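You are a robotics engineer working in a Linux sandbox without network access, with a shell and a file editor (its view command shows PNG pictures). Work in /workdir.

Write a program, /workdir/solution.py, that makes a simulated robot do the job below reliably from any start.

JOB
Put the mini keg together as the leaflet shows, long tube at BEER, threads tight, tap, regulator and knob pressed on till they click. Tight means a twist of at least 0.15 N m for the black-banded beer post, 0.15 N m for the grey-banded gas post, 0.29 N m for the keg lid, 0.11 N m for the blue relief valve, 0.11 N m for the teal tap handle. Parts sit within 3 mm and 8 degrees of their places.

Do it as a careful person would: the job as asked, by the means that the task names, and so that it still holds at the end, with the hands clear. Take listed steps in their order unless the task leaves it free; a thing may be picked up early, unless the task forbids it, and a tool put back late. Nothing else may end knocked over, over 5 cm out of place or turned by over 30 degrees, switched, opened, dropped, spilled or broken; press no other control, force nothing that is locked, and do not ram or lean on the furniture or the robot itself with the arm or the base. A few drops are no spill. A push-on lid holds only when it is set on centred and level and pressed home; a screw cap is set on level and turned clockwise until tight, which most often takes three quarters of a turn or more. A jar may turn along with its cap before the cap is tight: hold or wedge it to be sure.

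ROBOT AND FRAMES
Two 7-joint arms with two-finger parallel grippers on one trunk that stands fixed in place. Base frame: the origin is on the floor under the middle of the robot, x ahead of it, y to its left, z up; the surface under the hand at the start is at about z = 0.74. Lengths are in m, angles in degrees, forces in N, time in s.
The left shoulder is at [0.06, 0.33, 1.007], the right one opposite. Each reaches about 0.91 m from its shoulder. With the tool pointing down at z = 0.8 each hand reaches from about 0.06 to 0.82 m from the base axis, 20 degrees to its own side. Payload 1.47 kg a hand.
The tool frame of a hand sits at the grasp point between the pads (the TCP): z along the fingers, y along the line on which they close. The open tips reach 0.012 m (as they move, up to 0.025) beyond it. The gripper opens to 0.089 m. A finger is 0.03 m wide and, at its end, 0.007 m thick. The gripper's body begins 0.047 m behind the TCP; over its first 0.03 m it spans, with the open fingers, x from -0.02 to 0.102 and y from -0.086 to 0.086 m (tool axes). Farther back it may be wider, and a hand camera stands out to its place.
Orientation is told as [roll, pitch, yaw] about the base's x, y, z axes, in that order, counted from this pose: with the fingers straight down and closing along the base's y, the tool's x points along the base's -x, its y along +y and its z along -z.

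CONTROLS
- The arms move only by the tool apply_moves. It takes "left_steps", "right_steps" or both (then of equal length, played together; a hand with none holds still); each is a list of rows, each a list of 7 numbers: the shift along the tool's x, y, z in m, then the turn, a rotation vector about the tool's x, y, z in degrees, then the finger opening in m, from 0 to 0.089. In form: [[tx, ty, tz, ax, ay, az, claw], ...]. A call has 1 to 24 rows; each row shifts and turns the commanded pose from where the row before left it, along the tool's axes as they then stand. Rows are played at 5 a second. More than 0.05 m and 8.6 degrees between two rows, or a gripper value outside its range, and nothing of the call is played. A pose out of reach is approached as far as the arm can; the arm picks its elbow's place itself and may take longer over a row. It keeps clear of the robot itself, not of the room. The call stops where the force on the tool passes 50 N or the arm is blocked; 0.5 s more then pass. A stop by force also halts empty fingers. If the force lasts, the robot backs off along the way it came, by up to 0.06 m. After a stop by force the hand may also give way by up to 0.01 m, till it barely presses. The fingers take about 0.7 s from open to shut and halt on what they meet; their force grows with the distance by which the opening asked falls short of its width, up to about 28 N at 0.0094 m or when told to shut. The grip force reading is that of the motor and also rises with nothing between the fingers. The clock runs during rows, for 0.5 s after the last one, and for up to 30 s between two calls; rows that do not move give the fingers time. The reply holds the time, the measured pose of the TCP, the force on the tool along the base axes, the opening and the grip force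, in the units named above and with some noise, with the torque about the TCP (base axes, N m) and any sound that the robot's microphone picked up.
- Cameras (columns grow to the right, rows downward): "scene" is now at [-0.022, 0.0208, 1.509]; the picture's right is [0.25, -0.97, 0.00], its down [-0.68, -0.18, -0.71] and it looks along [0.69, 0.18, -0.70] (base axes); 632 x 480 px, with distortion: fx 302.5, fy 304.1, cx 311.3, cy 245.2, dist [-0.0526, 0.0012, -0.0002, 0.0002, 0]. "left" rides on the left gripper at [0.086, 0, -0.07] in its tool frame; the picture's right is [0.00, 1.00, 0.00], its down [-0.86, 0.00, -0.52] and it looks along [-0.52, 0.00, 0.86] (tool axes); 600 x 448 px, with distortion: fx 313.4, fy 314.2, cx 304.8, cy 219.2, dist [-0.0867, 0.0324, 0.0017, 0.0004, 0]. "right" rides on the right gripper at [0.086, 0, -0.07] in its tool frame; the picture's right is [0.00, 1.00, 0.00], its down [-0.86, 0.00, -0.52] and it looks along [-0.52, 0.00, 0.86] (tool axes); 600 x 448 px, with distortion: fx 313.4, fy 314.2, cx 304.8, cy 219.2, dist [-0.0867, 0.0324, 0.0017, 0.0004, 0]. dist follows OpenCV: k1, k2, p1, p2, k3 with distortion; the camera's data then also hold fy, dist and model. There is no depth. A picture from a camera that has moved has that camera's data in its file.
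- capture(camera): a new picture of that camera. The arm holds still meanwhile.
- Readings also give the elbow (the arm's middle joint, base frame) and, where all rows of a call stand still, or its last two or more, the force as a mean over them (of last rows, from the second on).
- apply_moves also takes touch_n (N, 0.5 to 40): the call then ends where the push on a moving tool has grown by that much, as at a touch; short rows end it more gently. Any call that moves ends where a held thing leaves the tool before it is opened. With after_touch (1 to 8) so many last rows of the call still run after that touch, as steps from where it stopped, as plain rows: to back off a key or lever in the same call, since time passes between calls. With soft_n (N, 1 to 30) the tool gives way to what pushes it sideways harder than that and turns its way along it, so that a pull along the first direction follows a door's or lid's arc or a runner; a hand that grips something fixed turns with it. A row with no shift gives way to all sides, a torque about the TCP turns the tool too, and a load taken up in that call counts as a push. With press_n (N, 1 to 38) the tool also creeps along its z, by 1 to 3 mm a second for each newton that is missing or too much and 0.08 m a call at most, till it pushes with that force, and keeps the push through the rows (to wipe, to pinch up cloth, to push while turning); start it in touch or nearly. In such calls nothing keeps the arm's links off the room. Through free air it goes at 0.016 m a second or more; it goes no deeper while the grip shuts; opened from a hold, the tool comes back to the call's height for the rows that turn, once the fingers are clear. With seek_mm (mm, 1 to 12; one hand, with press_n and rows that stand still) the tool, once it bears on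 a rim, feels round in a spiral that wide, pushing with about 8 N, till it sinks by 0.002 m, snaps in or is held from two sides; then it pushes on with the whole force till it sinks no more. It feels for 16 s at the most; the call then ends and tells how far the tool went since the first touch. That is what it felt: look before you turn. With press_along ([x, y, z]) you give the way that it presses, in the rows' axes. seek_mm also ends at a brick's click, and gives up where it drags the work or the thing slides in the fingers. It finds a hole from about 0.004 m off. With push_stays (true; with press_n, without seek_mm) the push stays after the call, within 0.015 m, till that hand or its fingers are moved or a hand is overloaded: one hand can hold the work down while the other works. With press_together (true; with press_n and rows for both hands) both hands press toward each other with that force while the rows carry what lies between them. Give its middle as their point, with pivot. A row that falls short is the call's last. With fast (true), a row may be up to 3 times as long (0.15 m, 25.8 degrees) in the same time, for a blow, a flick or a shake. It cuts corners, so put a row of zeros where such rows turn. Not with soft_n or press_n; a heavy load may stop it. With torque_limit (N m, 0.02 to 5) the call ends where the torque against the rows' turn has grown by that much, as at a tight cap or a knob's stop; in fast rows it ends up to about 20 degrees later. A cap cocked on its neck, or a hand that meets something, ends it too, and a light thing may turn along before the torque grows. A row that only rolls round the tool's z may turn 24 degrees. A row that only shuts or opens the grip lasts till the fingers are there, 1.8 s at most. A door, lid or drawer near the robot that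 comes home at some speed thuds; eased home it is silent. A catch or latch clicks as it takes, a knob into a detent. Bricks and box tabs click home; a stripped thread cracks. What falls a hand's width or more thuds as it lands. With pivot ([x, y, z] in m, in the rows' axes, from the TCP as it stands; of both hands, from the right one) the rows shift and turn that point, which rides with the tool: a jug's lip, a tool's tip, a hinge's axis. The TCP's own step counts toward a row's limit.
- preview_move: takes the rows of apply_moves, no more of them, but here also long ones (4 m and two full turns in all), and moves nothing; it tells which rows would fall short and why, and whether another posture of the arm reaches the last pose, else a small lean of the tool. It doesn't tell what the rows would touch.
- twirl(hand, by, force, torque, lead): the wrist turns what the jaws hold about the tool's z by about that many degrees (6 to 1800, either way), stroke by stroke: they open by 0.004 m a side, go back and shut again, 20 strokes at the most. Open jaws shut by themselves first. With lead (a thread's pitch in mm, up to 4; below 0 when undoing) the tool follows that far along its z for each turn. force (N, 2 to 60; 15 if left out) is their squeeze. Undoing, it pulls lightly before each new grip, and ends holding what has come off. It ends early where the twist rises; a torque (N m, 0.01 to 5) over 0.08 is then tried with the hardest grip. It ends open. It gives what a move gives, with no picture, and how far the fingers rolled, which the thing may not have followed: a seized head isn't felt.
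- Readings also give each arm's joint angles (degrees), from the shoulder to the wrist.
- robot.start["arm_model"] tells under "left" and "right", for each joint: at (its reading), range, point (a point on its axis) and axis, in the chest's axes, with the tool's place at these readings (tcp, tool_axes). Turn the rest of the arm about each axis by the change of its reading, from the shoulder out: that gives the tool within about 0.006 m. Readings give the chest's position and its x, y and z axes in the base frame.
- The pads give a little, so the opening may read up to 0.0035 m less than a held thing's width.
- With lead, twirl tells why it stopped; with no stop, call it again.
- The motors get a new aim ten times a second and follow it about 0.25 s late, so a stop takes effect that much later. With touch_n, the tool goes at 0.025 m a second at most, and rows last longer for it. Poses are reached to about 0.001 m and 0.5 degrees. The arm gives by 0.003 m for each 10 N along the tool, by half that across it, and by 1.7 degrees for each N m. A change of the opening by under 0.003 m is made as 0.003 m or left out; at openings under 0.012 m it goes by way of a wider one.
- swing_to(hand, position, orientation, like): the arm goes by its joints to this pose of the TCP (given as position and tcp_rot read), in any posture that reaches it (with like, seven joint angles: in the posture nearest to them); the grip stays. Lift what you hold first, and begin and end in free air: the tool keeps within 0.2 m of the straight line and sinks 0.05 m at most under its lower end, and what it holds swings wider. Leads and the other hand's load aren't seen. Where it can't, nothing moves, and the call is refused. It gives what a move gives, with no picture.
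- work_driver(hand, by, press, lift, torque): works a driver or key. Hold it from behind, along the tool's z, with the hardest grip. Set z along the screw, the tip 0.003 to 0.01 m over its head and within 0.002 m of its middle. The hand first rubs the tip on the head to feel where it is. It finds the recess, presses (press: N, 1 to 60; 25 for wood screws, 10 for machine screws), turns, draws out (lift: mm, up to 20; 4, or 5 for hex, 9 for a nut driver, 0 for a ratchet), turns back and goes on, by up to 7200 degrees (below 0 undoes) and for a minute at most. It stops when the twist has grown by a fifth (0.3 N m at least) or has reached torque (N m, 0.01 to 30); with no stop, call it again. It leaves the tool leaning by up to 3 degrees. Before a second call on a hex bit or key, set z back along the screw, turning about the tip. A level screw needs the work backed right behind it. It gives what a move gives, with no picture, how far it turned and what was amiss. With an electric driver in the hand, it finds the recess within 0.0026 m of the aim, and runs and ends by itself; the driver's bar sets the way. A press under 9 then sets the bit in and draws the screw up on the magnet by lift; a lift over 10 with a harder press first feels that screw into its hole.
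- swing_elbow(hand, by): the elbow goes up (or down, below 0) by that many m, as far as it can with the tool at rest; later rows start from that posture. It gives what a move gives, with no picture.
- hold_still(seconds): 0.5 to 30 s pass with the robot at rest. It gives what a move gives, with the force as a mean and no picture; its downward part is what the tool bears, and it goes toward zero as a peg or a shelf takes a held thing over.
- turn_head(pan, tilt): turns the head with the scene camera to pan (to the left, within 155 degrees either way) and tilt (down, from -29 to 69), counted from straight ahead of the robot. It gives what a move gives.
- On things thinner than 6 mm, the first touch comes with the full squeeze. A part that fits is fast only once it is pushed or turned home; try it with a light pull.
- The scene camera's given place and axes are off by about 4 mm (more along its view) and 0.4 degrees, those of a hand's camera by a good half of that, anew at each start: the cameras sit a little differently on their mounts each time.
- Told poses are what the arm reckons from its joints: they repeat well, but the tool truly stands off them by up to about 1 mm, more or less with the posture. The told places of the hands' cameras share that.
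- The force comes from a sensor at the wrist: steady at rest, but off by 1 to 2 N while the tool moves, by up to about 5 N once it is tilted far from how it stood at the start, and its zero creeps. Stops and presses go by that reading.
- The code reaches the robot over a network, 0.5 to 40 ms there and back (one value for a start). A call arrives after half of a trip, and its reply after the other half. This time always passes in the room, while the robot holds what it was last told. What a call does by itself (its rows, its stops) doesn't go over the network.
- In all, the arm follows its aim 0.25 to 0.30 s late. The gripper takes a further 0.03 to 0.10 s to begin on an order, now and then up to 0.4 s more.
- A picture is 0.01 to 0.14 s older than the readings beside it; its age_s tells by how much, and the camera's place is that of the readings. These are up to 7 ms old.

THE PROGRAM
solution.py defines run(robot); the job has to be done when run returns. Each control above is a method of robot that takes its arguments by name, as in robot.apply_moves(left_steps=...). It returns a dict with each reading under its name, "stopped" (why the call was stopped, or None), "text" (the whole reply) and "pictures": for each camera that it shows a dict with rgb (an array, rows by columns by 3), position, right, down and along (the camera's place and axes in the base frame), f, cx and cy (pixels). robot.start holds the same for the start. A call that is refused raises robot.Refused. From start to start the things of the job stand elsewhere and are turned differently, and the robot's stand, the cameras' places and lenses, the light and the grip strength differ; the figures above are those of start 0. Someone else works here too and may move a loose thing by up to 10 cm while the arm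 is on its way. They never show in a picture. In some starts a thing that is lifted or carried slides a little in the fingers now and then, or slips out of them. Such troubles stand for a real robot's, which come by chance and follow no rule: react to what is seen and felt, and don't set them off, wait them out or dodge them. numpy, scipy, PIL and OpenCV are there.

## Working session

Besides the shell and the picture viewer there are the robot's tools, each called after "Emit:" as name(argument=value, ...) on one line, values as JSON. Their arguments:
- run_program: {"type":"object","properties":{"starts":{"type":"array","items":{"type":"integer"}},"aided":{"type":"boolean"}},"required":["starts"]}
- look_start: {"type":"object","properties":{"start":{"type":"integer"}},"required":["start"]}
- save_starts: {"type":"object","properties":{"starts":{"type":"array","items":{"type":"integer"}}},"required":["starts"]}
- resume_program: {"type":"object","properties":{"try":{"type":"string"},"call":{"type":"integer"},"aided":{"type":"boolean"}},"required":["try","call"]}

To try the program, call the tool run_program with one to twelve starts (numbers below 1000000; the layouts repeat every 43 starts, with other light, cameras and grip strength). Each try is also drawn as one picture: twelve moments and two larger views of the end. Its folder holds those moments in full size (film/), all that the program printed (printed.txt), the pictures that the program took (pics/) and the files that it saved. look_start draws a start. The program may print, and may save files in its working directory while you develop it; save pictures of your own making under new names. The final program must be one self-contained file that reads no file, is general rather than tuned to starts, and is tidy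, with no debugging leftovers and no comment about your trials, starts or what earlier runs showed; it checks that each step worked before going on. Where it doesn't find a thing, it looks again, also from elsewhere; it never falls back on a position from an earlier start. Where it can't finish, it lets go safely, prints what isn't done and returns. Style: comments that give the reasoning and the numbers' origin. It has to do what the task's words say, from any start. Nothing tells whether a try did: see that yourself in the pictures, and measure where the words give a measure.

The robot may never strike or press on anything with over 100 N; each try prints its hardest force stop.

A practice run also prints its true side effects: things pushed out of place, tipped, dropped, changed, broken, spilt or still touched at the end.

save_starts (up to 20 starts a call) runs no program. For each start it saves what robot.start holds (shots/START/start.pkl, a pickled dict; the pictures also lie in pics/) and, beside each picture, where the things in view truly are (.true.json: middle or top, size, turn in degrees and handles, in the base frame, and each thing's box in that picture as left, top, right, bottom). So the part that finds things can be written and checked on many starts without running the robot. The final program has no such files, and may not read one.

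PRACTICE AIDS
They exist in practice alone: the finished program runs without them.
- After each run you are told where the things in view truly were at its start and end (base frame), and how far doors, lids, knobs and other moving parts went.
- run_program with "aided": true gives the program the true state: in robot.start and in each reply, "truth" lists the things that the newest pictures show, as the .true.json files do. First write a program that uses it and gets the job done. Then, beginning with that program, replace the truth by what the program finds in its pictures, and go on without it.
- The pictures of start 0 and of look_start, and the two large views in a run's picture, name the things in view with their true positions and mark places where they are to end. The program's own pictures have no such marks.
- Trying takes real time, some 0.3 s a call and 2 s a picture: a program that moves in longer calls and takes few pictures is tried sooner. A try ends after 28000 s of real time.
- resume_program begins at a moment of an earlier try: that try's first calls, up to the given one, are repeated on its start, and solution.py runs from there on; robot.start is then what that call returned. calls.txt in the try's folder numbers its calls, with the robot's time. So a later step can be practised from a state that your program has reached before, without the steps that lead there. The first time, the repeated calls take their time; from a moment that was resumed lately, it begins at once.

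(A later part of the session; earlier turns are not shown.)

Emit:
run_program(starts=[142,137,141,132,140,145,146,147,148,149,150,151], aided=true)

```text
start 142: the program ran to its end; ended at 1256 s after 707 calls; force stops 0; side effects: none; picture: runs/048_start142/film.png
truly, at the start (base frame, m): long dip tube middle [0.634, 0.339, 0.82], turned -83.0 degrees; poppet middle [0.645, 0.244, 0.772], turned -83.0 degrees; short dip tube middle [0.768, 0.207, 0.759], turned -12.0 degrees; poppet middle [0.651, 0.196, 0.772], turned -83.0 degrees; lid gasket middle [0.468, -0.107, 0.743], turned 24.0 degrees; black-banded beer post middle [0.464, 0.253, 0.76], turned 95.0 degrees; black beer tap middle [0.761, -0.069, 0.772], turned -107.0 degrees; grey-banded gas post middle [0.572, 0.35, 0.76], turned -1.0 degrees; grey gas regulator middle [0.636, -0.167, 0.772], turned -63.0 degrees; keg lid middle [0.757, 0.009, 0.749], turned -92.0 degrees; blue relief valve middle [0.694, -0.122, 0.75], turned 98.0 degrees; teal tap handle middle [0.445, 0.09, 0.767], turned 25.0 degrees; yellow pressure knob middle [0.429, -0.207, 0.747], turned 122.0 degrees; valve rest middle [0.57, -0.22, 0.745], turned -90.0 degrees; mini keg middle [0.6, 0.05, 0.843], turned -90.0 degrees; worn washer middle [0.46, -0.45, 0.744], turned -90.0 degrees
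truly, at the end (base frame, m): poppet middle [0.578, -0.031, 0.921], turned -87.0 degrees; poppet middle [0.583, 0.104, 0.921], turned -155.0 degrees; lid gasket middle [0.58, 0.036, 0.903], turned 15.0 degrees; black-banded beer post middle [0.577, -0.031, 0.92], turned 131.0 degrees; black beer tap middle [0.561, -0.029, 0.959], turned -97.0 degrees; grey-banded gas post middle [0.583, 0.105, 0.92], turned 106.0 degrees; grey gas regulator middle [0.578, 0.105, 0.958], turned -89.0 degrees; keg lid middle [0.58, 0.037, 0.915], turned -15.0 degrees; blue relief valve middle [0.58, 0.037, 0.929], turned 108.0 degrees; teal tap handle middle [0.577, -0.031, 1.006], turned 47.0 degrees; yellow pressure knob middle [0.583, 0.105, 0.986], turned 38.0 degrees; blue hose plug middle [0.411, 0.649, 0.748], turned 0.0 degrees; blue gas hose middle [0.445, 0.559, 0.744]; knurled bonnet middle [0.46, -0.55, 0.75], turned 90.0 degrees; blue hose plug middle [0.479, 0.649, 0.748], turned 0.0 degrees; worn washer middle [0.46, -0.45, 0.744], turned -90.0 degrees
t419 no plan lid [ 0.159 -0.037  0.74 ]
t466 lid: the arm fell short
t540 lid: the arm fell short
t609 lid: the arm fell short
t697 lid: the arm fell short
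t745 lid: the fingers met something on the way down
t834 lid: the arm fell short
real 2308 cpu 171 mem 282

start 137: the program ran to its end; ended at 764 s after 416 calls; force stops 0; side effects: none; picture: runs/048_start137/film.png
truly, at the start (base frame, m): long dip tube middle [0.68, 0.285, 0.82], turned -114.0 degrees; poppet middle [0.641, 0.198, 0.772], turned -114.0 degrees; short dip tube middle [0.75, 0.286, 0.759], turned -159.0 degrees; poppet middle [0.621, 0.154, 0.772], turned -114.0 degrees; lid gasket middle [0.717, 0.391, 0.743], turned 166.0 degrees; black-banded beer post middle [0.745, -0.084, 0.76], turned -144.0 degrees; black beer tap middle [0.703, -0.214, 0.772], turned 81.0 degrees; grey-banded gas post middle [0.539, 0.263, 0.76], turned -13.0 degrees; grey gas regulator middle [0.764, -0.312, 0.772], turned -28.0 degrees; keg lid middle [0.487, -0.19, 0.749], turned 175.0 degrees; blue relief valve middle [0.467, 0.017, 0.75], turned 26.0 degrees; teal tap handle middle [0.414, -0.159, 0.767], turned 111.0 degrees; yellow pressure knob middle [0.486, -0.256, 0.747], turned -32.0 degrees; valve rest middle [0.57, -0.27, 0.745], turned -90.0 degrees; mini keg middle [0.6, 0.0, 0.843], turned -90.0 degrees; worn washer middle [0.46, -0.5, 0.744], turned -90.0 degrees
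truly, at the end (base frame, m): poppet middle [0.602, 0.066, 0.921], turned 169.0 degrees; lid gasket middle [0.601, -0.001, 0.903], turned 166.0 degrees; black-banded beer post middle [0.6, -0.069, 0.92], turned -149.0 degrees; black beer tap middle [0.584, -0.07, 0.959], turned -86.0 degrees; grey-banded gas post middle [0.602, 0.067, 0.92], turned 11.0 degrees; grey gas regulator middle [0.598, 0.067, 0.958], turned -91.0 degrees; keg lid middle [0.601, -0.001, 0.915], turned -49.0 degrees; blue relief valve middle [0.601, -0.001, 0.929], turned 163.0 degrees; teal tap handle middle [0.6, -0.069, 1.006], turned 126.0 degrees; yellow pressure knob middle [0.602, 0.067, 0.986], turned -122.0 degrees; blue hose plug middle [0.411, 0.599, 0.748], turned 0.0 degrees; knurled bonnet middle [0.46, -0.6, 0.75], turned 90.0 degrees; blue gas hose middle [0.445, 0.509, 0.744]; blue hose plug middle [0.479, 0.599, 0.748], turned 0.0 degrees; worn washer middle [0.46, -0.5, 0.744], turned -90.0 degrees; red hose plug middle [0.526, 0.599, 0.748], turned 0.0 degrees
t398 lid: it is no longer where it was
real 1366 cpu 71 mem 233

start 141: the program ran to its end; ended at 844 s after 460 calls; force stops 0; side effects: none; picture: runs/048_start141/film.png
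truly, at the start (base frame, m): long dip tube middle [0.561, 0.327, 0.82], turned -57.0 degrees; poppet middle [0.612, 0.246, 0.772], turned -57.0 degrees; short dip tube middle [0.692, 0.088, 0.759], turned -67.0 degrees; poppet middle [0.638, 0.206, 0.772], turned -57.0 degrees; lid gasket middle [0.382, 0.193, 0.743], turned 114.0 degrees; black-banded beer post middle [0.372, 0.01, 0.76], turned 3.0 degrees; black beer tap middle [0.723, -0.231, 0.772], turned 117.0 degrees; grey-banded gas post middle [0.411, 0.065, 0.76], turned 129.0 degrees; grey gas regulator middle [0.704, -0.343, 0.772], turned 65.0 degrees; keg lid middle [0.38, -0.106, 0.749], turned -93.0 degrees; blue relief valve middle [0.591, -0.216, 0.75], turned -135.0 degrees; teal tap handle middle [0.464, -0.255, 0.767], turned 51.0 degrees; yellow pressure knob middle [0.512, -0.189, 0.747], turned -176.0 degrees; mini keg middle [0.55, 0.0, 0.843], turned -90.0 degrees; valve rest middle [0.52, -0.27, 0.745], turned -90.0 degrees; tube stand middle [0.599, 0.266, 0.754], turned -57.0 degrees
truly, at the end (base frame, m): lid gasket middle [0.555, -0.003, 0.903], turned 20.0 degrees; black-banded beer post middle [0.55, -0.071, 0.92], turned 49.0 degrees; black beer tap middle [0.534, -0.07, 0.959], turned -95.0 degrees; grey-banded gas post middle [0.557, 0.064, 0.92], turned -8.0 degrees; grey gas regulator middle [0.553, 0.065, 0.958], turned -93.0 degrees; keg lid middle [0.554, -0.003, 0.915], turned 172.0 degrees; blue relief valve middle [0.554, -0.003, 0.929], turned 118.0 degrees; teal tap handle middle [0.55, -0.071, 1.006], turned 148.0 degrees; yellow pressure knob middle [0.557, 0.064, 0.986], turned -176.0 degrees; blue hose plug middle [0.361, 0.598, 0.748], turned 0.0 degrees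; knurled bonnet middle [0.41, -0.6, 0.75], turned 90.0 degrees; blue hose plug middle [0.429, 0.598, 0.748], turned 0.0 degrees; blue gas hose middle [0.395, 0.509, 0.744]; worn washer middle [0.41, -0.5, 0.744], turned -90.0 degrees; red hose plug middle [0.476, 0.598, 0.748], turned 0.0 degrees; new washer middle [0.51, -0.5, 0.756], turned -90.0 degrees
t676 handle: it has slid up in the fingers
t713 LYING handle [0.479, -0.264, 0.757] 73 found
real 1513 cpu 72 mem 233

start 132: the program ran to its end; ended at 767 s after 407 calls; force stops 0; side effects: none; picture: runs/048_start132/film.png
truly, at the start (base frame, m): long dip tube middle [0.517, 0.354, 0.82], turned -70.0 degrees; poppet middle [0.55, 0.263, 0.772], turned -70.0 degrees; short dip tube middle [0.603, 0.435, 0.759], turned 154.0 degrees; poppet middle [0.566, 0.218, 0.772], turned -70.0 degrees; lid gasket middle [0.385, 0.221, 0.743], turned -34.0 degrees; black-banded beer post middle [0.394, 0.078, 0.76], turned 176.0 degrees; black beer tap middle [0.702, -0.032, 0.772], turned 29.0 degrees; grey-banded gas post middle [0.766, 0.401, 0.76], turned -159.0 degrees; grey gas regulator middle [0.708, -0.261, 0.772], turned 10.0 degrees; keg lid middle [0.565, -0.129, 0.749], turned -72.0 degrees; blue relief valve middle [0.409, -0.206, 0.75], turned -14.0 degrees; teal tap handle middle [0.664, -0.103, 0.767], turned -63.0 degrees; yellow pressure knob middle [0.363, -0.165, 0.747], turned -70.0 degrees; mini keg middle [0.55, 0.05, 0.843], turned -90.0 degrees; tube stand middle [0.541, 0.286, 0.754], turned -70.0 degrees; valve rest middle [0.52, -0.22, 0.745], turned -90.0 degrees
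truly, at the end (base frame, m): lid gasket middle [0.55, 0.051, 0.903], turned 10.0 degrees; black-banded beer post middle [0.55, -0.018, 0.92], turned 82.0 degrees; black beer tap middle [0.534, -0.018, 0.959], turned -90.0 degrees; grey-banded gas post middle [0.55, 0.118, 0.92], turned -152.0 degrees; grey gas regulator middle [0.545, 0.118, 0.958], turned -91.0 degrees; keg lid middle [0.55, 0.05, 0.915], turned -59.0 degrees; blue relief valve middle [0.55, 0.05, 0.929], turned 24.0 degrees; teal tap handle middle [0.55, -0.018, 1.006], turned -52.0 degrees; yellow pressure knob middle [0.55, 0.118, 0.986], turned -40.0 degrees; knurled bonnet middle [0.41, -0.55, 0.75], turned 90.0 degrees; blue hose plug middle [0.361, 0.649, 0.748], turned 0.0 degrees; blue gas hose middle [0.395, 0.559, 0.744]; blue hose plug middle [0.429, 0.649, 0.748], turned 0.0 degrees; red hose plug middle [0.476, 0.649, 0.748], turned 0.0 degrees; worn washer middle [0.41, -0.45, 0.744], turned -90.0 degrees; red gas hose middle [0.51, 0.559, 0.744]
t356 gasket: the gasket slipped out
real 1333 cpu 74 mem 233

start 140: the program ran to its end; ended at 1041 s after 558 calls; force stops 0; side effects: none; picture: runs/048_start140/film.png
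truly, at the start (base frame, m): long dip tube middle [0.733, 0.426, 0.82], turned -92.0 degrees; short dip tube middle [0.691, 0.23, 0.759], turned -124.0 degrees; lid gasket middle [0.473, 0.409, 0.743], turned -120.0 degrees; black-banded beer post middle [0.582, 0.335, 0.76], turned -144.0 degrees; black beer tap middle [0.722, -0.079, 0.772], turned 71.0 degrees; grey-banded gas post middle [0.548, 0.255, 0.76], turned -123.0 degrees; grey gas regulator middle [0.791, -0.17, 0.772], turned 1.0 degrees; keg lid middle [0.872, -0.21, 0.749], turned -14.0 degrees; blue relief valve middle [0.445, 0.046, 0.75], turned 141.0 degrees; teal tap handle middle [0.472, -0.132, 0.767], turned -146.0 degrees; yellow pressure knob middle [0.473, -0.255, 0.747], turned 136.0 degrees; valve rest middle [0.62, -0.17, 0.745], turned -90.0 degrees; blue hose plug middle [0.461, 0.699, 0.748], turned 0.0 degrees; blue gas hose middle [0.495, 0.609, 0.744]; blue hose plug middle [0.529, 0.699, 0.748], turned 0.0 degrees; worn washer middle [0.51, -0.4, 0.744], turned -90.0 degrees
truly, at the end (base frame, m): lid gasket middle [0.65, 0.1, 0.903], turned -118.0 degrees; black-banded beer post middle [0.65, 0.031, 0.92], turned -49.0 degrees; black beer tap middle [0.634, 0.031, 0.959], turned -88.0 degrees; grey-banded gas post middle [0.65, 0.167, 0.92], turned -109.0 degrees; grey gas regulator middle [0.646, 0.167, 0.958], turned -87.0 degrees; keg lid middle [0.65, 0.099, 0.915], turned 63.0 degrees; blue relief valve middle [0.65, 0.099, 0.929], turned -178.0 degrees; teal tap handle middle [0.65, 0.031, 1.006], turned -67.0 degrees; yellow pressure knob middle [0.65, 0.167, 0.986], turned -159.0 degrees; blue gas hose middle [0.495, 0.609, 0.744]; blue hose plug middle [0.461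, 0.699, 0.748], turned 0.0 degrees; knurled bonnet middle [0.51, -0.5, 0.75], turned 90.0 degrees; blue hose plug middle [0.529, 0.699, 0.748], turned 0.0 degrees; worn washer middle [0.51, -0.4, 0.744], turned -90.0 degrees; red hose plug middle [0.576, 0.699, 0.748], turned 0.0 degrees; red gas hose middle [0.61, 0.609, 0.744]
t279 beer post: the beer post slipped out
t305 LYING beer post [0.68, 0.361, 0.752] 90 found
t305 no plan beer post [0.051 0.259 0.754]
t305 beer post: no hand gets at it
t361 LYING beer post [0.68, 0.361, 0.752] 90 found
t388 LYING beer post [0.68, 0.361, 0.752] 90 found
t457 LYING beer post [0.521, -0.038, 0.752] 96 found
t837 BAD CONFIRM regulator
real 1848 cpu 141 mem 289

start 145: the program ran to its end; ended at 677 s after 370 calls; force stops 0; side effects: none; picture: runs/048_start145/film.png
truly, at the start (base frame, m): long dip tube middle [0.637, 0.359, 0.82], turned -98.0 degrees; poppet middle [0.624, 0.263, 0.772], turned -98.0 degrees; short dip tube middle [0.669, 0.294, 0.759], turned -53.0 degrees; poppet middle [0.618, 0.216, 0.772], turned -98.0 degrees; lid gasket middle [0.397, 0.281, 0.743], turned -41.0 degrees; black-banded beer post middle [0.407, 0.008, 0.76], turned -155.0 degrees; black beer tap middle [0.518, -0.106, 0.772], turned 2.0 degrees; grey-banded gas post middle [0.72, 0.446, 0.76], turned -76.0 degrees; grey gas regulator middle [0.632, -0.187, 0.772], turned 68.0 degrees; keg lid middle [0.465, -0.329, 0.749], turned 40.0 degrees; blue relief valve middle [0.723, -0.127, 0.75], turned -96.0 degrees; teal tap handle middle [0.613, -0.245, 0.767], turned -180.0 degrees; yellow pressure knob middle [0.434, -0.192, 0.747], turned -99.0 degrees; valve rest middle [0.52, -0.22, 0.745],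 turned -90.0 degrees; mini keg middle [0.55, 0.05, 0.843], turned -90.0 degrees
truly, at the end (base frame, m): poppet middle [0.548, -0.018, 0.921], turned -99.0 degrees; lid gasket middle [0.549, 0.049, 0.903], turned -3.0 degrees; black-banded beer post middle [0.548, -0.019, 0.92], turned 57.0 degrees; black beer tap middle [0.532, -0.018, 0.959], turned -93.0 degrees; grey-banded gas post middle [0.551, 0.117, 0.92], turned -65.0 degrees; grey gas regulator middle [0.547, 0.117, 0.958], turned -88.0 degrees; keg lid middle [0.549, 0.049, 0.915], turned 39.0 degrees; blue relief valve middle [0.549, 0.049, 0.929], turned -154.0 degrees; teal tap handle middle [0.548, -0.019, 1.006], turned -169.0 degrees; yellow pressure knob middle [0.551, 0.117, 0.986], turned -171.0 degrees; knurled bonnet middle [0.41, -0.55, 0.75], turned 90.0 degrees; blue hose plug middle [0.361, 0.648, 0.748], turned 0.0 degrees; blue gas hose middle [0.395, 0.559, 0.744]; blue hose plug middle [0.429, 0.648, 0.748], turned 0.0 degrees; red hose plug middle [0.476, 0.648, 0.748], turned 0.0 degrees; worn washer middle [0.41, -0.45, 0.744], turned -90.0 degrees
t291 BAD CONFIRM beer post
real 1220 cpu 63 mem 233

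start 146: the program ran to its end; ended at 675 s after 382 calls; force stops 0; side effects: none; picture: runs/048_start146/film.png
truly, at the start (base frame, m): long dip tube middle [0.619, 0.391, 0.82], turned -110.0 degrees; poppet middle [0.585, 0.301, 0.772], turned -110.0 degrees; short dip tube middle [0.728, 0.313, 0.759], turned 26.0 degrees; poppet middle [0.568, 0.256, 0.772], turned -110.0 degrees; lid gasket middle [0.463, 0.287, 0.743], turned 52.0 degrees; black-banded beer post middle [0.352, 0.216, 0.76], turned -91.0 degrees; black beer tap middle [0.549, -0.059, 0.772], turned 164.0 degrees; grey-banded gas post middle [0.727, 0.168, 0.76], turned 55.0 degrees; grey gas regulator middle [0.633, -0.181, 0.772], turned -25.0 degrees; keg lid middle [0.715, 0.014, 0.749], turned -124.0 degrees; blue relief valve middle [0.445, -0.09, 0.75], turned -79.0 degrees; teal tap handle middle [0.386, -0.167, 0.767], turned 34.0 degrees; yellow pressure knob middle [0.467, -0.254, 0.747], turned 50.0 degrees; valve rest middle [0.52, -0.17, 0.745], turned -90.0 degrees; mini keg middle [0.55, 0.1, 0.843], turned -90.0 degrees; tube stand middle [0.593, 0.323, 0.754], turned -110.0 degrees
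truly, at the end (base frame, m): poppet middle [0.552, 0.166, 0.921], turned -113.0 degrees; lid gasket middle [0.551, 0.099, 0.903], turned 50.0 degrees; black-banded beer post middle [0.55, 0.031, 0.92], turned -34.0 degrees; black beer tap middle [0.534, 0.031, 0.959], turned -91.0 degrees; grey-banded gas post middle [0.552, 0.167, 0.92], turned 14.0 degrees; grey gas regulator middle [0.547, 0.167, 0.958], turned -90.0 degrees; keg lid middle [0.551, 0.099, 0.915], turned 73.0 degrees; blue relief valve middle [0.551, 0.099, 0.929], turned -67.0 degrees; teal tap handle middle [0.55, 0.031, 1.006], turned 47.0 degrees; yellow pressure knob middle [0.552, 0.167, 0.986], turned 16.0 degrees; blue gas hose middle [0.395, 0.609, 0.744]; knurled bonnet middle [0.41, -0.5, 0.75], turned 90.0 degrees; blue hose plug middle [0.361, 0.698, 0.748], turned 0.0 degrees; blue hose plug middle [0.429, 0.698, 0.748], turned 0.0 degrees; red hose plug middle [0.476, 0.698, 0.748], turned 0.0 degrees; red gas hose middle [0.51, 0.609, 0.744]
real 1444 cpu 131 mem 264

start 147: the program ran to its end; ended at 756 s after 385 calls; force stops 0; side effects: none; picture: runs/048_start147/film.png
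truly, at the start (base frame, m): long dip tube middle [0.617, 0.272, 0.82], turned -86.0 degrees; poppet middle [0.624, 0.176, 0.772], turned -86.0 degrees; short dip tube middle [0.701, 0.109, 0.759], turned -76.0 degrees; poppet middle [0.627, 0.128, 0.772], turned -86.0 degrees; lid gasket middle [0.386, 0.062, 0.743], turned 78.0 degrees; black-banded beer post middle [0.5, 0.124, 0.76], turned -180.0 degrees; black beer tap middle [0.601, -0.195, 0.772], turned 79.0 degrees; grey-banded gas post middle [0.439, 0.319, 0.76], turned -66.0 degrees; grey gas regulator middle [0.717, -0.301, 0.772], turned -46.0 degrees; teal tap handle middle [0.563, -0.256, 0.767], turned 66.0 degrees; yellow pressure knob middle [0.444, -0.208, 0.747], turned -66.0 degrees; mini keg middle [0.55, -0.05, 0.843], turned -90.0 degrees; valve rest middle [0.52, -0.32, 0.745], turned -90.0 degrees; tube stand middle [0.622, 0.2, 0.754], turned -86.0 degrees
truly, at the end (base frame, m): long dip tube middle [0.519, -0.103, 0.844], turned -90.0 degrees; poppet middle [0.534, 0.031, 0.921], turned -94.0 degrees; poppet middle [0.519, -0.102, 0.921], turned -101.0 degrees; lid gasket middle [0.526, -0.036, 0.903], turned 74.0 degrees; black-banded beer post middle [0.519, -0.103, 0.92], turned -175.0 degrees; black beer tap middle [0.502, -0.102, 0.959], turned -95.0 degrees; grey-banded gas post middle [0.534, 0.032, 0.92], turned 7.0 degrees; grey gas regulator middle [0.529, 0.032, 0.958], turned -95.0 degrees; keg lid middle [0.526, -0.035, 0.915], turned -84.0 degrees; blue relief valve middle [0.526, -0.035, 0.929], turned -88.0 degrees; teal tap handle middle [0.519, -0.103, 1.006], turned 79.0 degrees; yellow pressure knob middle [0.534, 0.032, 0.986], turned -51.0 degrees; blue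 hose plug middle [0.361, 0.548, 0.748], turned 0.0 degrees; knurled bonnet middle [0.41, -0.65, 0.75], turned 90.0 degrees; blue hose plug middle [0.429, 0.548, 0.748], turned 0.0 degrees; worn washer middle [0.41, -0.55, 0.744], turned -90.0 degrees
t428 no plan lid [0.146 0.003 0.74 ]
real 1371 cpu 68 mem 233

start 148: the program ran to its end; ended at 727 s after 393 calls; force stops 0; side effects: none; picture: runs/048_start148/film.png
truly, at the start (base frame, m): long dip tube middle [0.636, 0.22, 0.82], turned -83.0 degrees; poppet middle [0.647, 0.125, 0.772], turned -83.0 degrees; short dip tube middle [0.702, 0.055, 0.745], turned -131.0 degrees; poppet middle [0.653, 0.077, 0.772], turned -83.0 degrees; lid gasket middle [0.417, 0.093, 0.743], turned -12.0 degrees; black-banded beer post middle [0.463, 0.165, 0.76], turned -126.0 degrees; black beer tap middle [0.725, -0.273, 0.772], turned -18.0 degrees; grey-banded gas post middle [0.408, -0.104, 0.76], turned -90.0 degrees; grey gas regulator middle [0.582, -0.35, 0.772], turned 17.0 degrees; keg lid middle [0.52, -0.27, 0.749], turned 71.0 degrees; blue relief valve middle [0.418, -0.196, 0.75], turned -14.0 degrees; teal tap handle middle [0.694, -0.405, 0.767], turned -71.0 degrees; yellow pressure knob middle [0.395, -0.262, 0.747], turned 172.0 degrees; mini keg middle [0.55, -0.1, 0.843], turned -90.0 degrees; tube stand middle [0.645, 0.149, 0.754], turned -83.0 degrees
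truly, at the end (base frame, m): long dip tube middle [0.55, -0.167, 0.844], turned -76.0 degrees; poppet middle [0.55, -0.032, 0.921], turned -83.0 degrees; poppet middle [0.55, -0.167, 0.921], turned -84.0 degrees; lid gasket middle [0.549, -0.1, 0.903], turned -57.0 degrees; black-banded beer post middle [0.55, -0.167, 0.92], turned -114.0 degrees; black beer tap middle [0.534, -0.169, 0.959], turned -83.0 degrees; grey-banded gas post middle [0.55, -0.031, 0.92], turned -152.0 degrees; grey gas regulator middle [0.545, -0.031, 0.958], turned -92.0 degrees; keg lid middle [0.55, -0.099, 0.915], turned 177.0 degrees; blue relief valve middle [0.55, -0.099, 0.929], turned 156.0 degrees; teal tap handle middle [0.55, -0.167, 1.006], turned -81.0 degrees; yellow pressure knob middle [0.55, -0.031, 0.986], turned -177.0 degrees; blue hose plug middle [0.361, 0.499, 0.748], turned 0.0 degrees; worn washer middle [0.41, -0.6, 0.744], turned -90.0 degrees; blue hose plug middle [0.429, 0.499, 0.748], turned 0.0 degrees; knurled bonnet middle [0.41, -0.7, 0.75], turned 90.0 degrees
t46 LYING short tube [0.702, 0.055, 0.745] 85 found
real 1310 cpu 67 mem 238

start 149: the program ran to its end; ended at 707 s after 389 calls; force stops 0; side effects: none; picture: runs/048_start149/film.png
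truly, at the start (base frame, m): long dip tube middle [0.598, 0.288, 0.82], turned -110.0 degrees; poppet middle [0.566, 0.198, 0.772], turned -110.0 degrees; short dip tube middle [0.698, 0.296, 0.759], turned 3.0 degrees; poppet middle [0.549, 0.152, 0.772], turned -110.0 degrees; lid gasket middle [0.706, 0.364, 0.743], turned 162.0 degrees; black-banded beer post middle [0.418, 0.177, 0.76], turned 86.0 degrees; black beer tap middle [0.704, -0.191, 0.772], turned -149.0 degrees; grey-banded gas post middle [0.412, -0.043, 0.76], turned -34.0 degrees; grey gas regulator middle [0.695, -0.308, 0.772], turned 47.0 degrees; keg lid middle [0.578, -0.389, 0.749], turned -63.0 degrees; blue relief valve middle [0.621, -0.269, 0.75], turned -35.0 degrees; teal tap handle middle [0.364, -0.212, 0.767], turned -120.0 degrees; yellow pressure knob middle [0.44, -0.238, 0.747], turned -122.0 degrees; mini keg middle [0.55, 0.0, 0.843], turned -90.0 degrees; tube stand middle [0.574, 0.22, 0.754], turned -110.0 degrees; valve rest middle [0.52, -0.27, 0.745], turned -90.0 degrees
truly, at the end (base frame, m): lid gasket middle [0.552, -0.001, 0.903], turned 159.0 degrees; black-banded beer post middle [0.553, -0.069, 0.92], turned 119.0 degrees; black beer tap middle [0.537, -0.069, 0.959], turned -89.0 degrees; grey-banded gas post middle [0.551, 0.067, 0.92], turned -140.0 degrees; grey gas regulator middle [0.546, 0.067, 0.958], turned -86.0 degrees; keg lid middle [0.552, -0.001, 0.915], turned -68.0 degrees; blue relief valve middle [0.552, -0.001, 0.929], turned 16.0 degrees; teal tap handle middle [0.553, -0.069, 1.006], turned -64.0 degrees; yellow pressure knob middle [0.551, 0.067, 0.986], turned -150.0 degrees; blue hose plug middle [0.361, 0.599, 0.748], turned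 0.0 degrees; knurled bonnet middle [0.41, -0.6, 0.75], turned 90.0 degrees; blue hose plug middle [0.429, 0.599, 0.748], turned 0.0 degrees; blue gas hose middle [0.395, 0.509, 0.744]; worn washer middle [0.41, -0.5, 0.744], turned -90.0 degrees; red hose plug middle [0.476, 0.599, 0.748], turned 0.0 degrees; new washer middle [0.51, -0.5, 0.756], turned -90.0 degrees
real 1442 cpu 130 mem 257

start 150: the program ran to its end; ended at 953 s after 554 calls; force stops 0; side effects: none; picture: runs/048_start150/film.png
truly, at the start (base frame, m): long dip tube middle [0.577, 0.457, 0.82], turned -81.0 degrees; poppet middle [0.591, 0.362, 0.772], turned -81.0 degrees; short dip tube middle [0.524, 0.247, 0.759], turned -36.0 degrees; poppet middle [0.599, 0.315, 0.772], turned -81.0 degrees; lid gasket middle [0.465, 0.349, 0.743], turned -2.0 degrees; black-banded beer post middle [0.646, 0.235, 0.76], turned 158.0 degrees; black beer tap middle [0.59, -0.07, 0.772], turned -36.0 degrees; grey gas regulator middle [0.613, -0.228, 0.772], turned -156.0 degrees; keg lid middle [0.427, -0.078, 0.749], turned 91.0 degrees; blue relief valve middle [0.507, -0.066, 0.75], turned 149.0 degrees; teal tap handle middle [0.359, 0.079, 0.767], turned -80.0 degrees; yellow pressure knob middle [0.427, -0.22, 0.747], turned -2.0 degrees; mini keg middle [0.55, 0.1, 0.843], turned -90.0 degrees; tube stand middle [0.588, 0.386, 0.754], turned -81.0 degrees; valve rest middle [0.52, -0.17, 0.745], turned -90.0 degrees
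truly, at the end (base frame, m): poppet middle [0.522, 0.164, 0.921], turned -80.0 degrees; lid gasket middle [0.524, 0.096, 0.903], turned -72.0 degrees; black-banded beer post middle [0.528, 0.028, 0.92], turned -167.0 degrees; black beer tap middle [0.511, 0.028, 0.959], turned -87.0 degrees; grey-banded gas post middle [0.522, 0.164, 0.92], turned -52.0 degrees; grey gas regulator middle [0.518, 0.164, 0.958], turned -85.0 degrees; keg lid middle [0.525, 0.096, 0.915], turned 117.0 degrees; blue relief valve middle [0.525, 0.096, 0.929], turned -141.0 degrees; teal tap handle middle [0.528, 0.028, 1.006], turned -98.0 degrees; yellow pressure knob middle [0.522, 0.164, 0.986], turned -45.0 degrees; blue gas hose middle [0.395, 0.609, 0.744]; knurled bonnet middle [0.41, -0.5, 0.75], turned 90.0 degrees; blue hose plug middle [0.361, 0.698, 0.748], turned 0.0 degrees; blue hose plug middle [0.429, 0.698, 0.748], turned 0.0 degrees; red hose plug middle [0.476, 0.698, 0.748], turned 0.0 degrees; red gas hose middle [0.51, 0.609, 0.744]
t118 short tube: the short tube slipped out
t142 LYING short tube [0.552, 0.213, 0.745] 85 found
t142 no plan short tube [-0.017  0.109  0.744]
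t287 no plan gas post [0.156 0.029 0.74 ]
t413 beer post: the beer post slipped out
t522 gasket: it is no longer where it was
real 1787 cpu 122 mem 233

start 151: the program ran to its end; ended at 866 s after 457 calls; force stops 0; side effects: none; picture: runs/048_start151/film.png
truly, at the start (base frame, m): long dip tube middle [0.649, 0.346, 0.82], turned -96.0 degrees; poppet middle [0.639, 0.25, 0.772], turned -96.0 degrees; short dip tube middle [0.518, 0.177, 0.759], turned -155.0 degrees; poppet middle [0.634, 0.203, 0.772], turned -96.0 degrees; lid gasket middle [0.454, 0.25, 0.743], turned -76.0 degrees; black-banded beer post middle [0.624, -0.091, 0.76], turned 123.0 degrees; black beer tap middle [0.596, -0.153, 0.772], turned 81.0 degrees; grey-banded gas post middle [0.485, 0.338, 0.76], turned -14.0 degrees; grey gas regulator middle [0.588, -0.312, 0.772], turned -113.0 degrees; keg lid middle [0.387, -0.132, 0.749], turned 60.0 degrees; blue relief valve middle [0.418, -0.297, 0.75], turned -79.0 degrees; teal tap handle middle [0.356, 0.007, 0.767], turned 50.0 degrees; yellow pressure knob middle [0.589, -0.216, 0.747], turned 89.0 degrees; mini keg middle [0.55, 0.05, 0.843], turned -90.0 degrees; valve rest middle [0.52, -0.22, 0.745], turned -90.0 degrees; tube stand middle [0.641, 0.274, 0.754], turned -96.0 degrees
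truly, at the end (base frame, m): poppet middle [0.549, -0.018, 0.921], turned -103.0 degrees; poppet middle [0.55, 0.117, 0.921], turned -101.0 degrees; lid gasket middle [0.55, 0.05, 0.903], turned -78.0 degrees; black-banded beer post middle [0.548, -0.018, 0.92], turned 146.0 degrees; black beer tap middle [0.532, -0.017, 0.959], turned -92.0 degrees; grey-banded gas post middle [0.55, 0.118, 0.92], turned -2.0 degrees; grey gas regulator middle [0.545, 0.118, 0.958], turned -92.0 degrees; keg lid middle [0.549, 0.05, 0.915], turned 143.0 degrees; blue relief valve middle [0.549, 0.05, 0.929], turned -86.0 degrees; teal tap handle middle [0.548, -0.018, 1.006], turned 59.0 degrees; yellow pressure knob middle [0.55, 0.118, 0.986], turned 111.0 degrees; knurled bonnet middle [0.41, -0.55, 0.75], turned 90.0 degrees; blue hose plug middle [0.361, 0.649, 0.748], turned 0.0 degrees; blue gas hose middle [0.395, 0.559, 0.744]; blue hose plug middle [0.429, 0.649, 0.748], turned 0.0 degrees; red hose plug middle [0.476, 0.649, 0.748], turned 0.0 degrees
t255 beer post: the beer post slipped out
t280 LYING beer post [0.636, -0.137, 0.752] 97 found
t352 LYING beer post [0.481, -0.11, 0.752] 90 found
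real 1796 cpu 232 mem 289
```

```bash
cd /workdir; awk '/no plan lid/{f=1} f{print}' runs/048_start142/log.txt | grep -vE "pic |sweep|r fly|^#[0-9]+ t[0-9.]+ l fly .*fast.*g0.0" | cut -c1-235 | head -100
```

```text
!! no plan lid [ 0.159 -0.037  0.74 ]
#228 t428.1 l fly n10 fast=1.0 0.5969 0.0459 0.9666 h-61.7 t-0.1 F-0.6,0.7,0.4  g60.3/0 q3=12 q7=-30 
#229 t430.6 l descend n10 touch_=5.0 0.5965 0.0462 0.9306 h-61.8 t0.1 F-0.6,0.7,0.2  g60.1/0 q3=9 q7=-31 
#230 t432.0 l grasp n1  0.5960 0.0458 0.9306 h-61.7 t0.1 F-0.7,0.7,1.1  g46.3/28 q3=9 q7=-31 
#231 t433.4 l slide_keg n4  0.5960 0.0458 0.9306 h-61.6 t-0.0 F2.8,-1.8,-8.9  g46.3/28 q3=9 q7=-31 
#232 t437.7 l slide_keg n19  0.5377 0.0169 0.9335 h-61.4 t-0.1 F6.7,2.8,-6.1  g46.1/27 q3=11 q7=-25 
#233 t438.8 l slide_keg n3  0.5364 0.0158 0.9346 h-61.2 t-0.2 F7.0,6.5,-4.7  g46.1/26 q3=11 q7=-24 
#234 t439.8 l slide_keg n2  0.5354 0.0148 0.9352 h-61.1 t-0.3 F7.1,9.1,-3.1  g46.1/27 q3=10 q7=-24 
#235 t441.9 l slide_keg n8  0.5374 0.0168 0.9336 h-61.1 t0.2 F-0.1,3.4,3.4  g46.1/26 q3=11 q7=-25 
#236 t443.2 l release n1  0.5375 0.0167 0.9337 h-61.1 t0.2 F-0.7,0.6,0.4  g56.0/0 q3=11 q7=-25 
#237 t444.2 l rise n2  0.5355 0.0149 0.9655 h-61.7 t-0.1 F-1.1,0.5,0.3  g56.0/0 q3=11 q7=-26 
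      keg [ 0.5374  0.0171 -4.7367] err [-0.6  0.1] yaw -94.0
== plan lid left cost 9.2 tilt 55 width 58 pick [  0.7523   0.0148   0.767  300.      55.    ] place [  0.535    0.0228   0.94   292.5     55.    ]
#240 t453.0 l fly n11 fast=1.0 0.7525 0.0147 0.8019 h-60.0 t55.1 F-0.5,0.2,0.4  g72.0/0 q3=52 q7=-72 
      confirm err [-1.3 -0.3  0. ] nose None moved 2.0
#242 t455.6 l descend n10 touch_=5.0 0.7527 0.0141 0.7666 h-60.0 t55.0 F-0.4,0.2,0.7  g72.0/0 q3=52 q7=-74 
#243 t457.3 l grasp n1  0.7527 0.0140 0.7666 h-60.0 t55.0 F-0.3,0.4,0.7  g57.5/27 q3=52 q7=-74 
#244 t458.3 l rise n2  0.7523 0.0143 0.8017 h-60.0 t55.0 F-0.3,0.3,-0.7  g57.5/28 q3=52 q7=-72 
#245 t462.5 l fly n18  0.5160 0.0678 0.9626 h-67.9 t55.6 F-0.8,-2.3,13.6  g58.0/28 q3=97 q7=-75 
#246 t464.2 l swing_elbow n0 by=0.3 0.5164 0.0676 0.9623 h-67.9 t55.6 F-2.5,-1.7,14.5  g58.0/27 q3=109 q7=-116 
#247 t465.5 l fly n3 touch_=10.0 0.5169 0.0672 0.9593 h-67.8 t55.5 F0.1,-5.7,21.4  g58.8/28 q3=108 q7=-117 
!! lid: the arm fell short
#248 t467.6 l sort_joints n8  0.5214 0.0720 1.1568 h-67.1 t54.1 F-0.6,0.5,-0.6  g58.8/28 q3=138 q7=-66 
#249 t472.0 l fly n19  0.7522 0.0124 0.7966 h-60.1 t55.2 F-0.3,0.4,-0.7  g58.8/28 q3=144 q7=-112 
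#250 t473.9 l lower n7 touch_=6.0 0.7530 0.0121 0.7748 h-60.2 t55.4 F-0.9,0.7,2.5  g58.8/28 q3=145 q7=-113 
#251 t475.2 l lower n10 touch_=2.5 0.7516 0.0123 0.7689 h-60.1 t55.1 F-0.4,0.5,-0.7  g58.0/28 q3=145 q7=-114 row 4: 
#252 t476.6 l release n1  0.7523 0.0120 0.7697 h-60.1 t55.2 F-0.7,0.2,0.4  g68.5/0 q3=145 q7=-113 
#253 t477.5 l rise n2  0.7521 0.0122 0.8034 h-60.1 t55.2 F-0.6,0.4,0.0  g68.5/0 q3=143 q7=-111 
#254 t478.4 l let_go n1  0.7522 0.0122 0.8046 h-60.1 t55.3 F-0.4,0.4,0.3  g80.4/0 q3=143 q7=-111 
#255 t479.6 l rise n3  0.7516 0.0116 0.8436 h-60.1 t55.2 F-0.7,0.2,0.2  g80.4/0 q3=140 q7=-107 
#256 t482.3 l sort_joints n11  0.7515 0.0116 1.1701 h-60.0 t55.1 F-0.4,0.2,0.0  g80.4/0 q3=128 q7=-69 
#257 t485.6 l swing_to n0 positi=[0.34 0.58 1.17],orient=[   0.    0. -150.],like=[-42. -10.   0.  90.   0. 100.   0.] 0.3395 0.5804 1.1700 h29.9 t-0.1 F-0.8,0.3,0.4  g80.4/0 q3=-5 q7=-11 
      keg [ 0.5378  0.0182 -4.1367] err [-1.2  0.2] yaw -94.0
      CHECK lid None 0
#260 t490.7 l swing_elbow n0 by=0.3 0.4773 0.0175 1.0324 h0.2 t19.9 F-0.4,0.4,0.0  g0.0/23 q3=61 q7=44 
#263 t493.6 l swing_elbow n0 by=0.3 0.6130 0.1483 1.0243 h0.2 t22.1 F-0.5,0.5,0.1  g0.0/23 q3=51 q7=33 
#270 t500.3 l swing_elbow n0 by=0.3 0.4234 0.1185 1.0229 h-0.2 t22.1 F-0.4,0.3,0.0  g0.0/22 q3=15 q7=37 
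stock [('lid', [0.755, 0.006, 0.74], 0), ('valve', [0.693, -0.122, 0.74], 0), ('tap', [0.775, -0.073, 0.74], 0), ('regulator', [0.639, -0.165, 0.74], 0), ('handle', [0.443, 0.091, 0.74], 0), ('knob', [0.428, -0.207, 0.74], 0)] keg [ 0.
== plan lid left cost 9.3 tilt 55 width 58 pick [  0.7516   0.0114   0.767  300.      55.    ] place [  0.5355   0.0239   0.94   292.5     55.    ]
#280 t521.4 r swing_elbow n0 by=0.3 0.4232 -0.0817 1.0237 h0.0 t21.9 F-0.4,-0.6,-0.2  g0.0/20 q3=3 q7=49 
#282 t528.9 l fly n19 fast=1.0 0.7510 0.0112 0.8014 h-60.1 t54.8 F-0.4,0.5,0.3  g72.0/0 q3=-0 q7=-114 
      confirm err [-1.   0.4  0. ] nose None moved 2.0
#284 t531.3 l descend n9 touch_=5.0 0.7528 0.0147 0.7664 h-59.9 t54.7 F-0.5,0.3,0.4  g72.0/0 q3=1 q7=-118  the left forearm leant on something, up to 13 N
#285 t533.0 l grasp n1  0.7524 0.0144 0.7665 h-59.7 t55.2 F0.8,-0.3,3.7  g57.5/28 q3=1 q7=-118  the left forearm leant on something, up to 10 N
#286 t534.0 l rise n2  0.7511 0.0121 0.8013 h-59.8 t55.1 F-0.5,0.3,-0.9  g57.5/28 q3=1 q7=-115  the left forearm leant on something, up to 9 N
#287 t538.2 l fly n18  0.5168 0.0719 0.9636 h-67.9 t55.8 F-2.9,-0.4,12.8  g58.0/28 q3=-4 q7=-118 
#288 t539.0 l swing_elbow n0 by=0.3 0.5170 0.0719 0.9636 h-68.0 t55.9 F-2.6,-0.7,12.5  g58.0/28 q3=-4 q7=-118 
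#289 t540.3 l fly n3 touch_=10.0 0.5173 0.0716 0.9603 h-67.6 t55.6 F0.6,-2.6,18.4  g58.8/28 q3=-4 q7=-118 
!! lid: the arm fell short
#290 t544.7 l fly n19  0.7414 0.0196 0.7712 h-59.5 t53.5 F-0.1,0.5,-0.6  g58.8/28 q3=0 q7=-115 
#291 t545.5 l swing_elbow n0 by=0.3 0.7414 0.0195 0.7716 h-59.6 t53.5 F-0.2,0.6,-0.8  g58.8/27 q3=0 q7=-115 
#292 t547.6 l fly n3 touch_=10.0 0.7511 0.0140 0.7968 h-60.0 t55.2 F-0.3,0.7,-0.7  g58.8/28 q3=1 q7=-116 
#293 t549.5 l lower n7 touch_=6.0 0.7519 0.0145 0.7730 h-59.9 t55.2 F-0.5,0.4,-0.5  g58.8/28 q3=2 q7=-118  the left forearm leant on something, up to 4 N
#294 t551.2 l lower n10 touch_=2.5 0.7520 0.0146 0.7662 h-59.9 t55.1 F-0.6,0.5,-0.5  g58.4/28 q3=2 q7=-119 row 6:  the left forearm leant on something, up to 10 N
#295 t552.1 l release n1  0.7522 0.0149 0.7661 h-59.9 t55.0 F-0.4,0.4,0.3  g67.6/0 q3=2 q7=-119  the left forearm leant on something, up to 6 N
#296 t553.1 l rise n2  0.7508 0.0131 0.8021 h-60.0 t55.1 F-0.5,-0.2,-0.1  g67.6/0 q3=1 q7=-115  the left forearm leant on something, up to 7 N
#297 t554.0 l let_go n1  0.7518 0.0138 0.8023 h-60.0 t55.1 F-0.6,0.5,0.4  g79.7/0 q3=1 q7=-115 
#298 t555.1 l rise n3  0.7508 0.0136 0.8421 h-60.0 t55.0 F-0.5,0.5,0.1  g79.7/0 q3=0 q7=-110 
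      keg [ 0.5368  0.0182 -3.5667] err [-1.2  0.2] yaw -93.0
      CHECK lid None 0
#303 t561.8 l swing_elbow n0 by=0.3 0.6124 0.1491 1.0226 h0.1 t21.9 F-0.6,0.8,0.3  g0.0/22 q3=-45 q7=21 
#306 t564.5 l swing_elbow n0 by=0.3 0.5920 0.3583 1.0225 h-0.1 t21.9 F-0.7,0.5,0.1  g0.0/22 q3=-60 q7=4 
#312 t572.3 r swing_elbow n0 by=0.3 0.3390 -0.5792 1.0998 h-30.1 t0.1 F-0.3,-0.4,0.1  g0.0/21 q3=-11 q7=-8 
stock [('lid', [0.755, 0.009, 0.74], 0), ('valve', [0.693, -0.121, 0.74], 0), ('tap', [0.775, -0.073, 0.74], 0), ('regulator', [0.639, -0.165, 0.74], 0), ('handle', [0.443, 0.091, 0.74], 0), ('knob', [0.428, -0.206, 0.74], 0)] keg [ 0.
== plan lid left cost 9.5 tilt 55 width 58 pick [  0.7523   0.0142   0.767  300.      55.    ] place [  0.5344   0.0239   0.94   292.5     55.    ]
#321 t589.1 r swing_elbow n0 by=0.3 0.4217 -0.0820 1.0228 h-0.1 t22.1 F-0.2,-0.4,0.3  g0.0/20 q3=26 q7=39 
#323 t593.7 l swing_elbow n0 by=0.3 0.3412 0.5795 1.1000 h29.9 t0.0 F-0.6,0.1,0.3  g0.0/21 q3=-26 q7=-2 
#324 t597.8 l fly n18 fast=1.0 0.7516 0.0152 0.8006 h-59.8 t54.9 F-0.4,0.5,0.4  g72.0/0 q3=10 q7=-114 
      confirm err [-1.6  0.4  0. ] nose None moved 2.0
#326 t600.3 l descend n9 touch_=5.0 0.7515 0.0145 0.7658 h-59.7 t54.9 F-0.4,0.1,0.4  g72.0/0 q3=11 q7=-118 
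#327 t601.7 l grasp n1  0.7516 0.0145 0.7659 h-60.0 t54.9 F-0.2,0.5,0.5  g57.5/28 q3=11 q7=-118 
#328 t602.6 l rise n2  0.7513 0.0146 0.8002 h-60.0 t54.8 F-0.5,0.1,-1.5  g57.5/27 q3=10 q7=-114 
#329 t606.8 l fly n18  0.5150 0.0708 0.9636 h-67.6 t55.7 F-5.6,0.1,14.9  g58.4/28 q3=8 q7=-118 
#330 t607.6 l swing_elbow n0 by=0.3 0.5149 0.0707 0.9628 h-67.7 t55.7 F-1.9,-2.2,11.9  g58.4/28 q3=8 q7=-118 
#331 t608.9 l fly n3 touch_=10.0 0.5156 0.0705 0.9599 h-67.9 t55.1 F-3.9,-3.3,20.5  g59.2/28 q3=8 q7=-117 
!! lid: the arm fell short
#332 t613.3 l fly n19  0.7435 0.0217 0.7714 h-59.5 t53.6 F-0.5,0.5,-0.9  g59.2/29 q3=10 q7=-115 
#333 t614.1 l swing_elbow n0 by=0.3 0.7436 0.0215 0.7718 h-59.6 t53.6 F-0.5,0.4,-0.9  g59.2/28 q3=10 q7=-115 
#334 t616.1 l fly n3 touch_=10.0 0.7512 0.0144 0.7957 h-59.9 t54.9 F-0.5,0.4,-0.8  g59.2/28 q3=11 q7=-115 
#335 t618.1 l lower n7 touch_=6.0 0.7521 0.0144 0.7716 h-59.8 t54.9 F-0.5,0.4,-0.7  g59.2/28 q3=11 q7=-117 
#336 t619.4 l lower n10 touch_=2.5 0.7523 0.0143 0.7683 h-59.8 t54.8 F-0.5,0.2,-0.5  g58.8/28 q3=11 q7=-117 row 4: 
#337 t620.6 l release n1  0.7524 0.0142 0.7698 h-59.9 t54.8 F-0.9,0.2,0.5  g68.0/0 q3=11 q7=-117 
#338 t621.5 l rise n2  0.7515 0.0145 0.8048 h-59.8 t54.8 F-0.6,0.4,0.1  g68.0/0 q3=11 q7=-113 
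#339 t622.4 l let_go n1  0.7515 0.0144 0.8048 h-59.9 t55.0 F-0.5,0.4,0.4  g79.9/0 q3=11 q7=-114 
#340 t623.5 l rise n3  0.7516 0.0142 0.8437 h-59.9 t54.9 F-0.6,0.5,0.4  g79.9/0 q3=10 q7=-109 
      keg [ 0.537   0.0181 -3.6867] err [-1.   0.1] yaw -93.0
      CHECK lid None 0
#347 t631.9 l swing_elbow n0 by=0.3 0.5926 0.3577 1.0231 h-0.1 t22.2 F-0.7,0.6,0.2  g0.0/23 q3=-48 q7=2 
stock [('lid', [0.755, 0.009, 0.74], 0), ('valve', [0.693, -0.122, 0.74], 0), ('tap', [0.776, -0.074, 0.74], 0), ('regulator', [0.638, -0.165, 0.74], 0), ('handle', [0.443, 0.091, 0.74], 0), ('knob', [0.428, -0.207, 0.74], 0)] keg [ 0.
== plan lid left cost 9.3 tilt 55 width 58 pick [  0.7516   0.0141   0.767  300.      55.    ] place [  0.5347   0.0237   0.94   292.5     55.    ]
#362 t660.2 l swing_elbow n0 by=0.3 0.3410 0.5801 1.0998 h29.8 t-0.2 F-0.6,0.4,0.5  g0.0/22 q3=-11 q7=-8 
#363 t664.3 l fly n18 fast=1.0 0.7521 0.0159 0.8002 h-59.8 t54.8 F-0.6,0.4,0.6  g72.4/0 q3=32 q7=-108 
      confirm err [-1.  -0.1  0. ] nose None moved 1.0
#365 t666.8 l descend n9 touch_=5.0 0.7523 0.0144 0.7668 h-59.9 t54.8 F-0.6,0.4,0.3  g72.4/0 q3=34 q7=-111 
#366 t668.2 l grasp n1  0.7522 0.0143 0.7670 h-59.9 t54.8 F-0.8,0.3,0.4  g57.5/28 q3=34 q7=-111 
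#367 t669.3 l rise n2  0.7519 0.0148 0.8018 h-59.9 t54.8 F-0.4,0.6,-0.5  g57.5/28 q3=33 q7=-107 
#368 t673.5 l fly n18  0.5154 0.0694 0.9635 h-67.8 t55.6 F-4.1,-1.8,14.6  g57.5/28 q3=33 q7=-118 
#369 t674.3 l swing_elbow n0 by=0.3 0.5155 0.0693 0.9635 h-67.8 t55.6 F-3.8,-1.8,14.5  g57.5/28 q3=33 q7=-118 
#370 t675.6 l fly n3 touch_=10.0 0.5157 0.0687 0.9590 h-68.0 t55.1 F-1.7,-4.7,19.5  g58.8/28 q3=33 q7=-117 
      sight: in hand moved [-0.6  0.  -0.8] lean 0.2 0.0 keg moved [-0.1  0.3] site [-0.1 -0.2] true-believed [ 0.3 -1.1 -6. ] tilt 18
```

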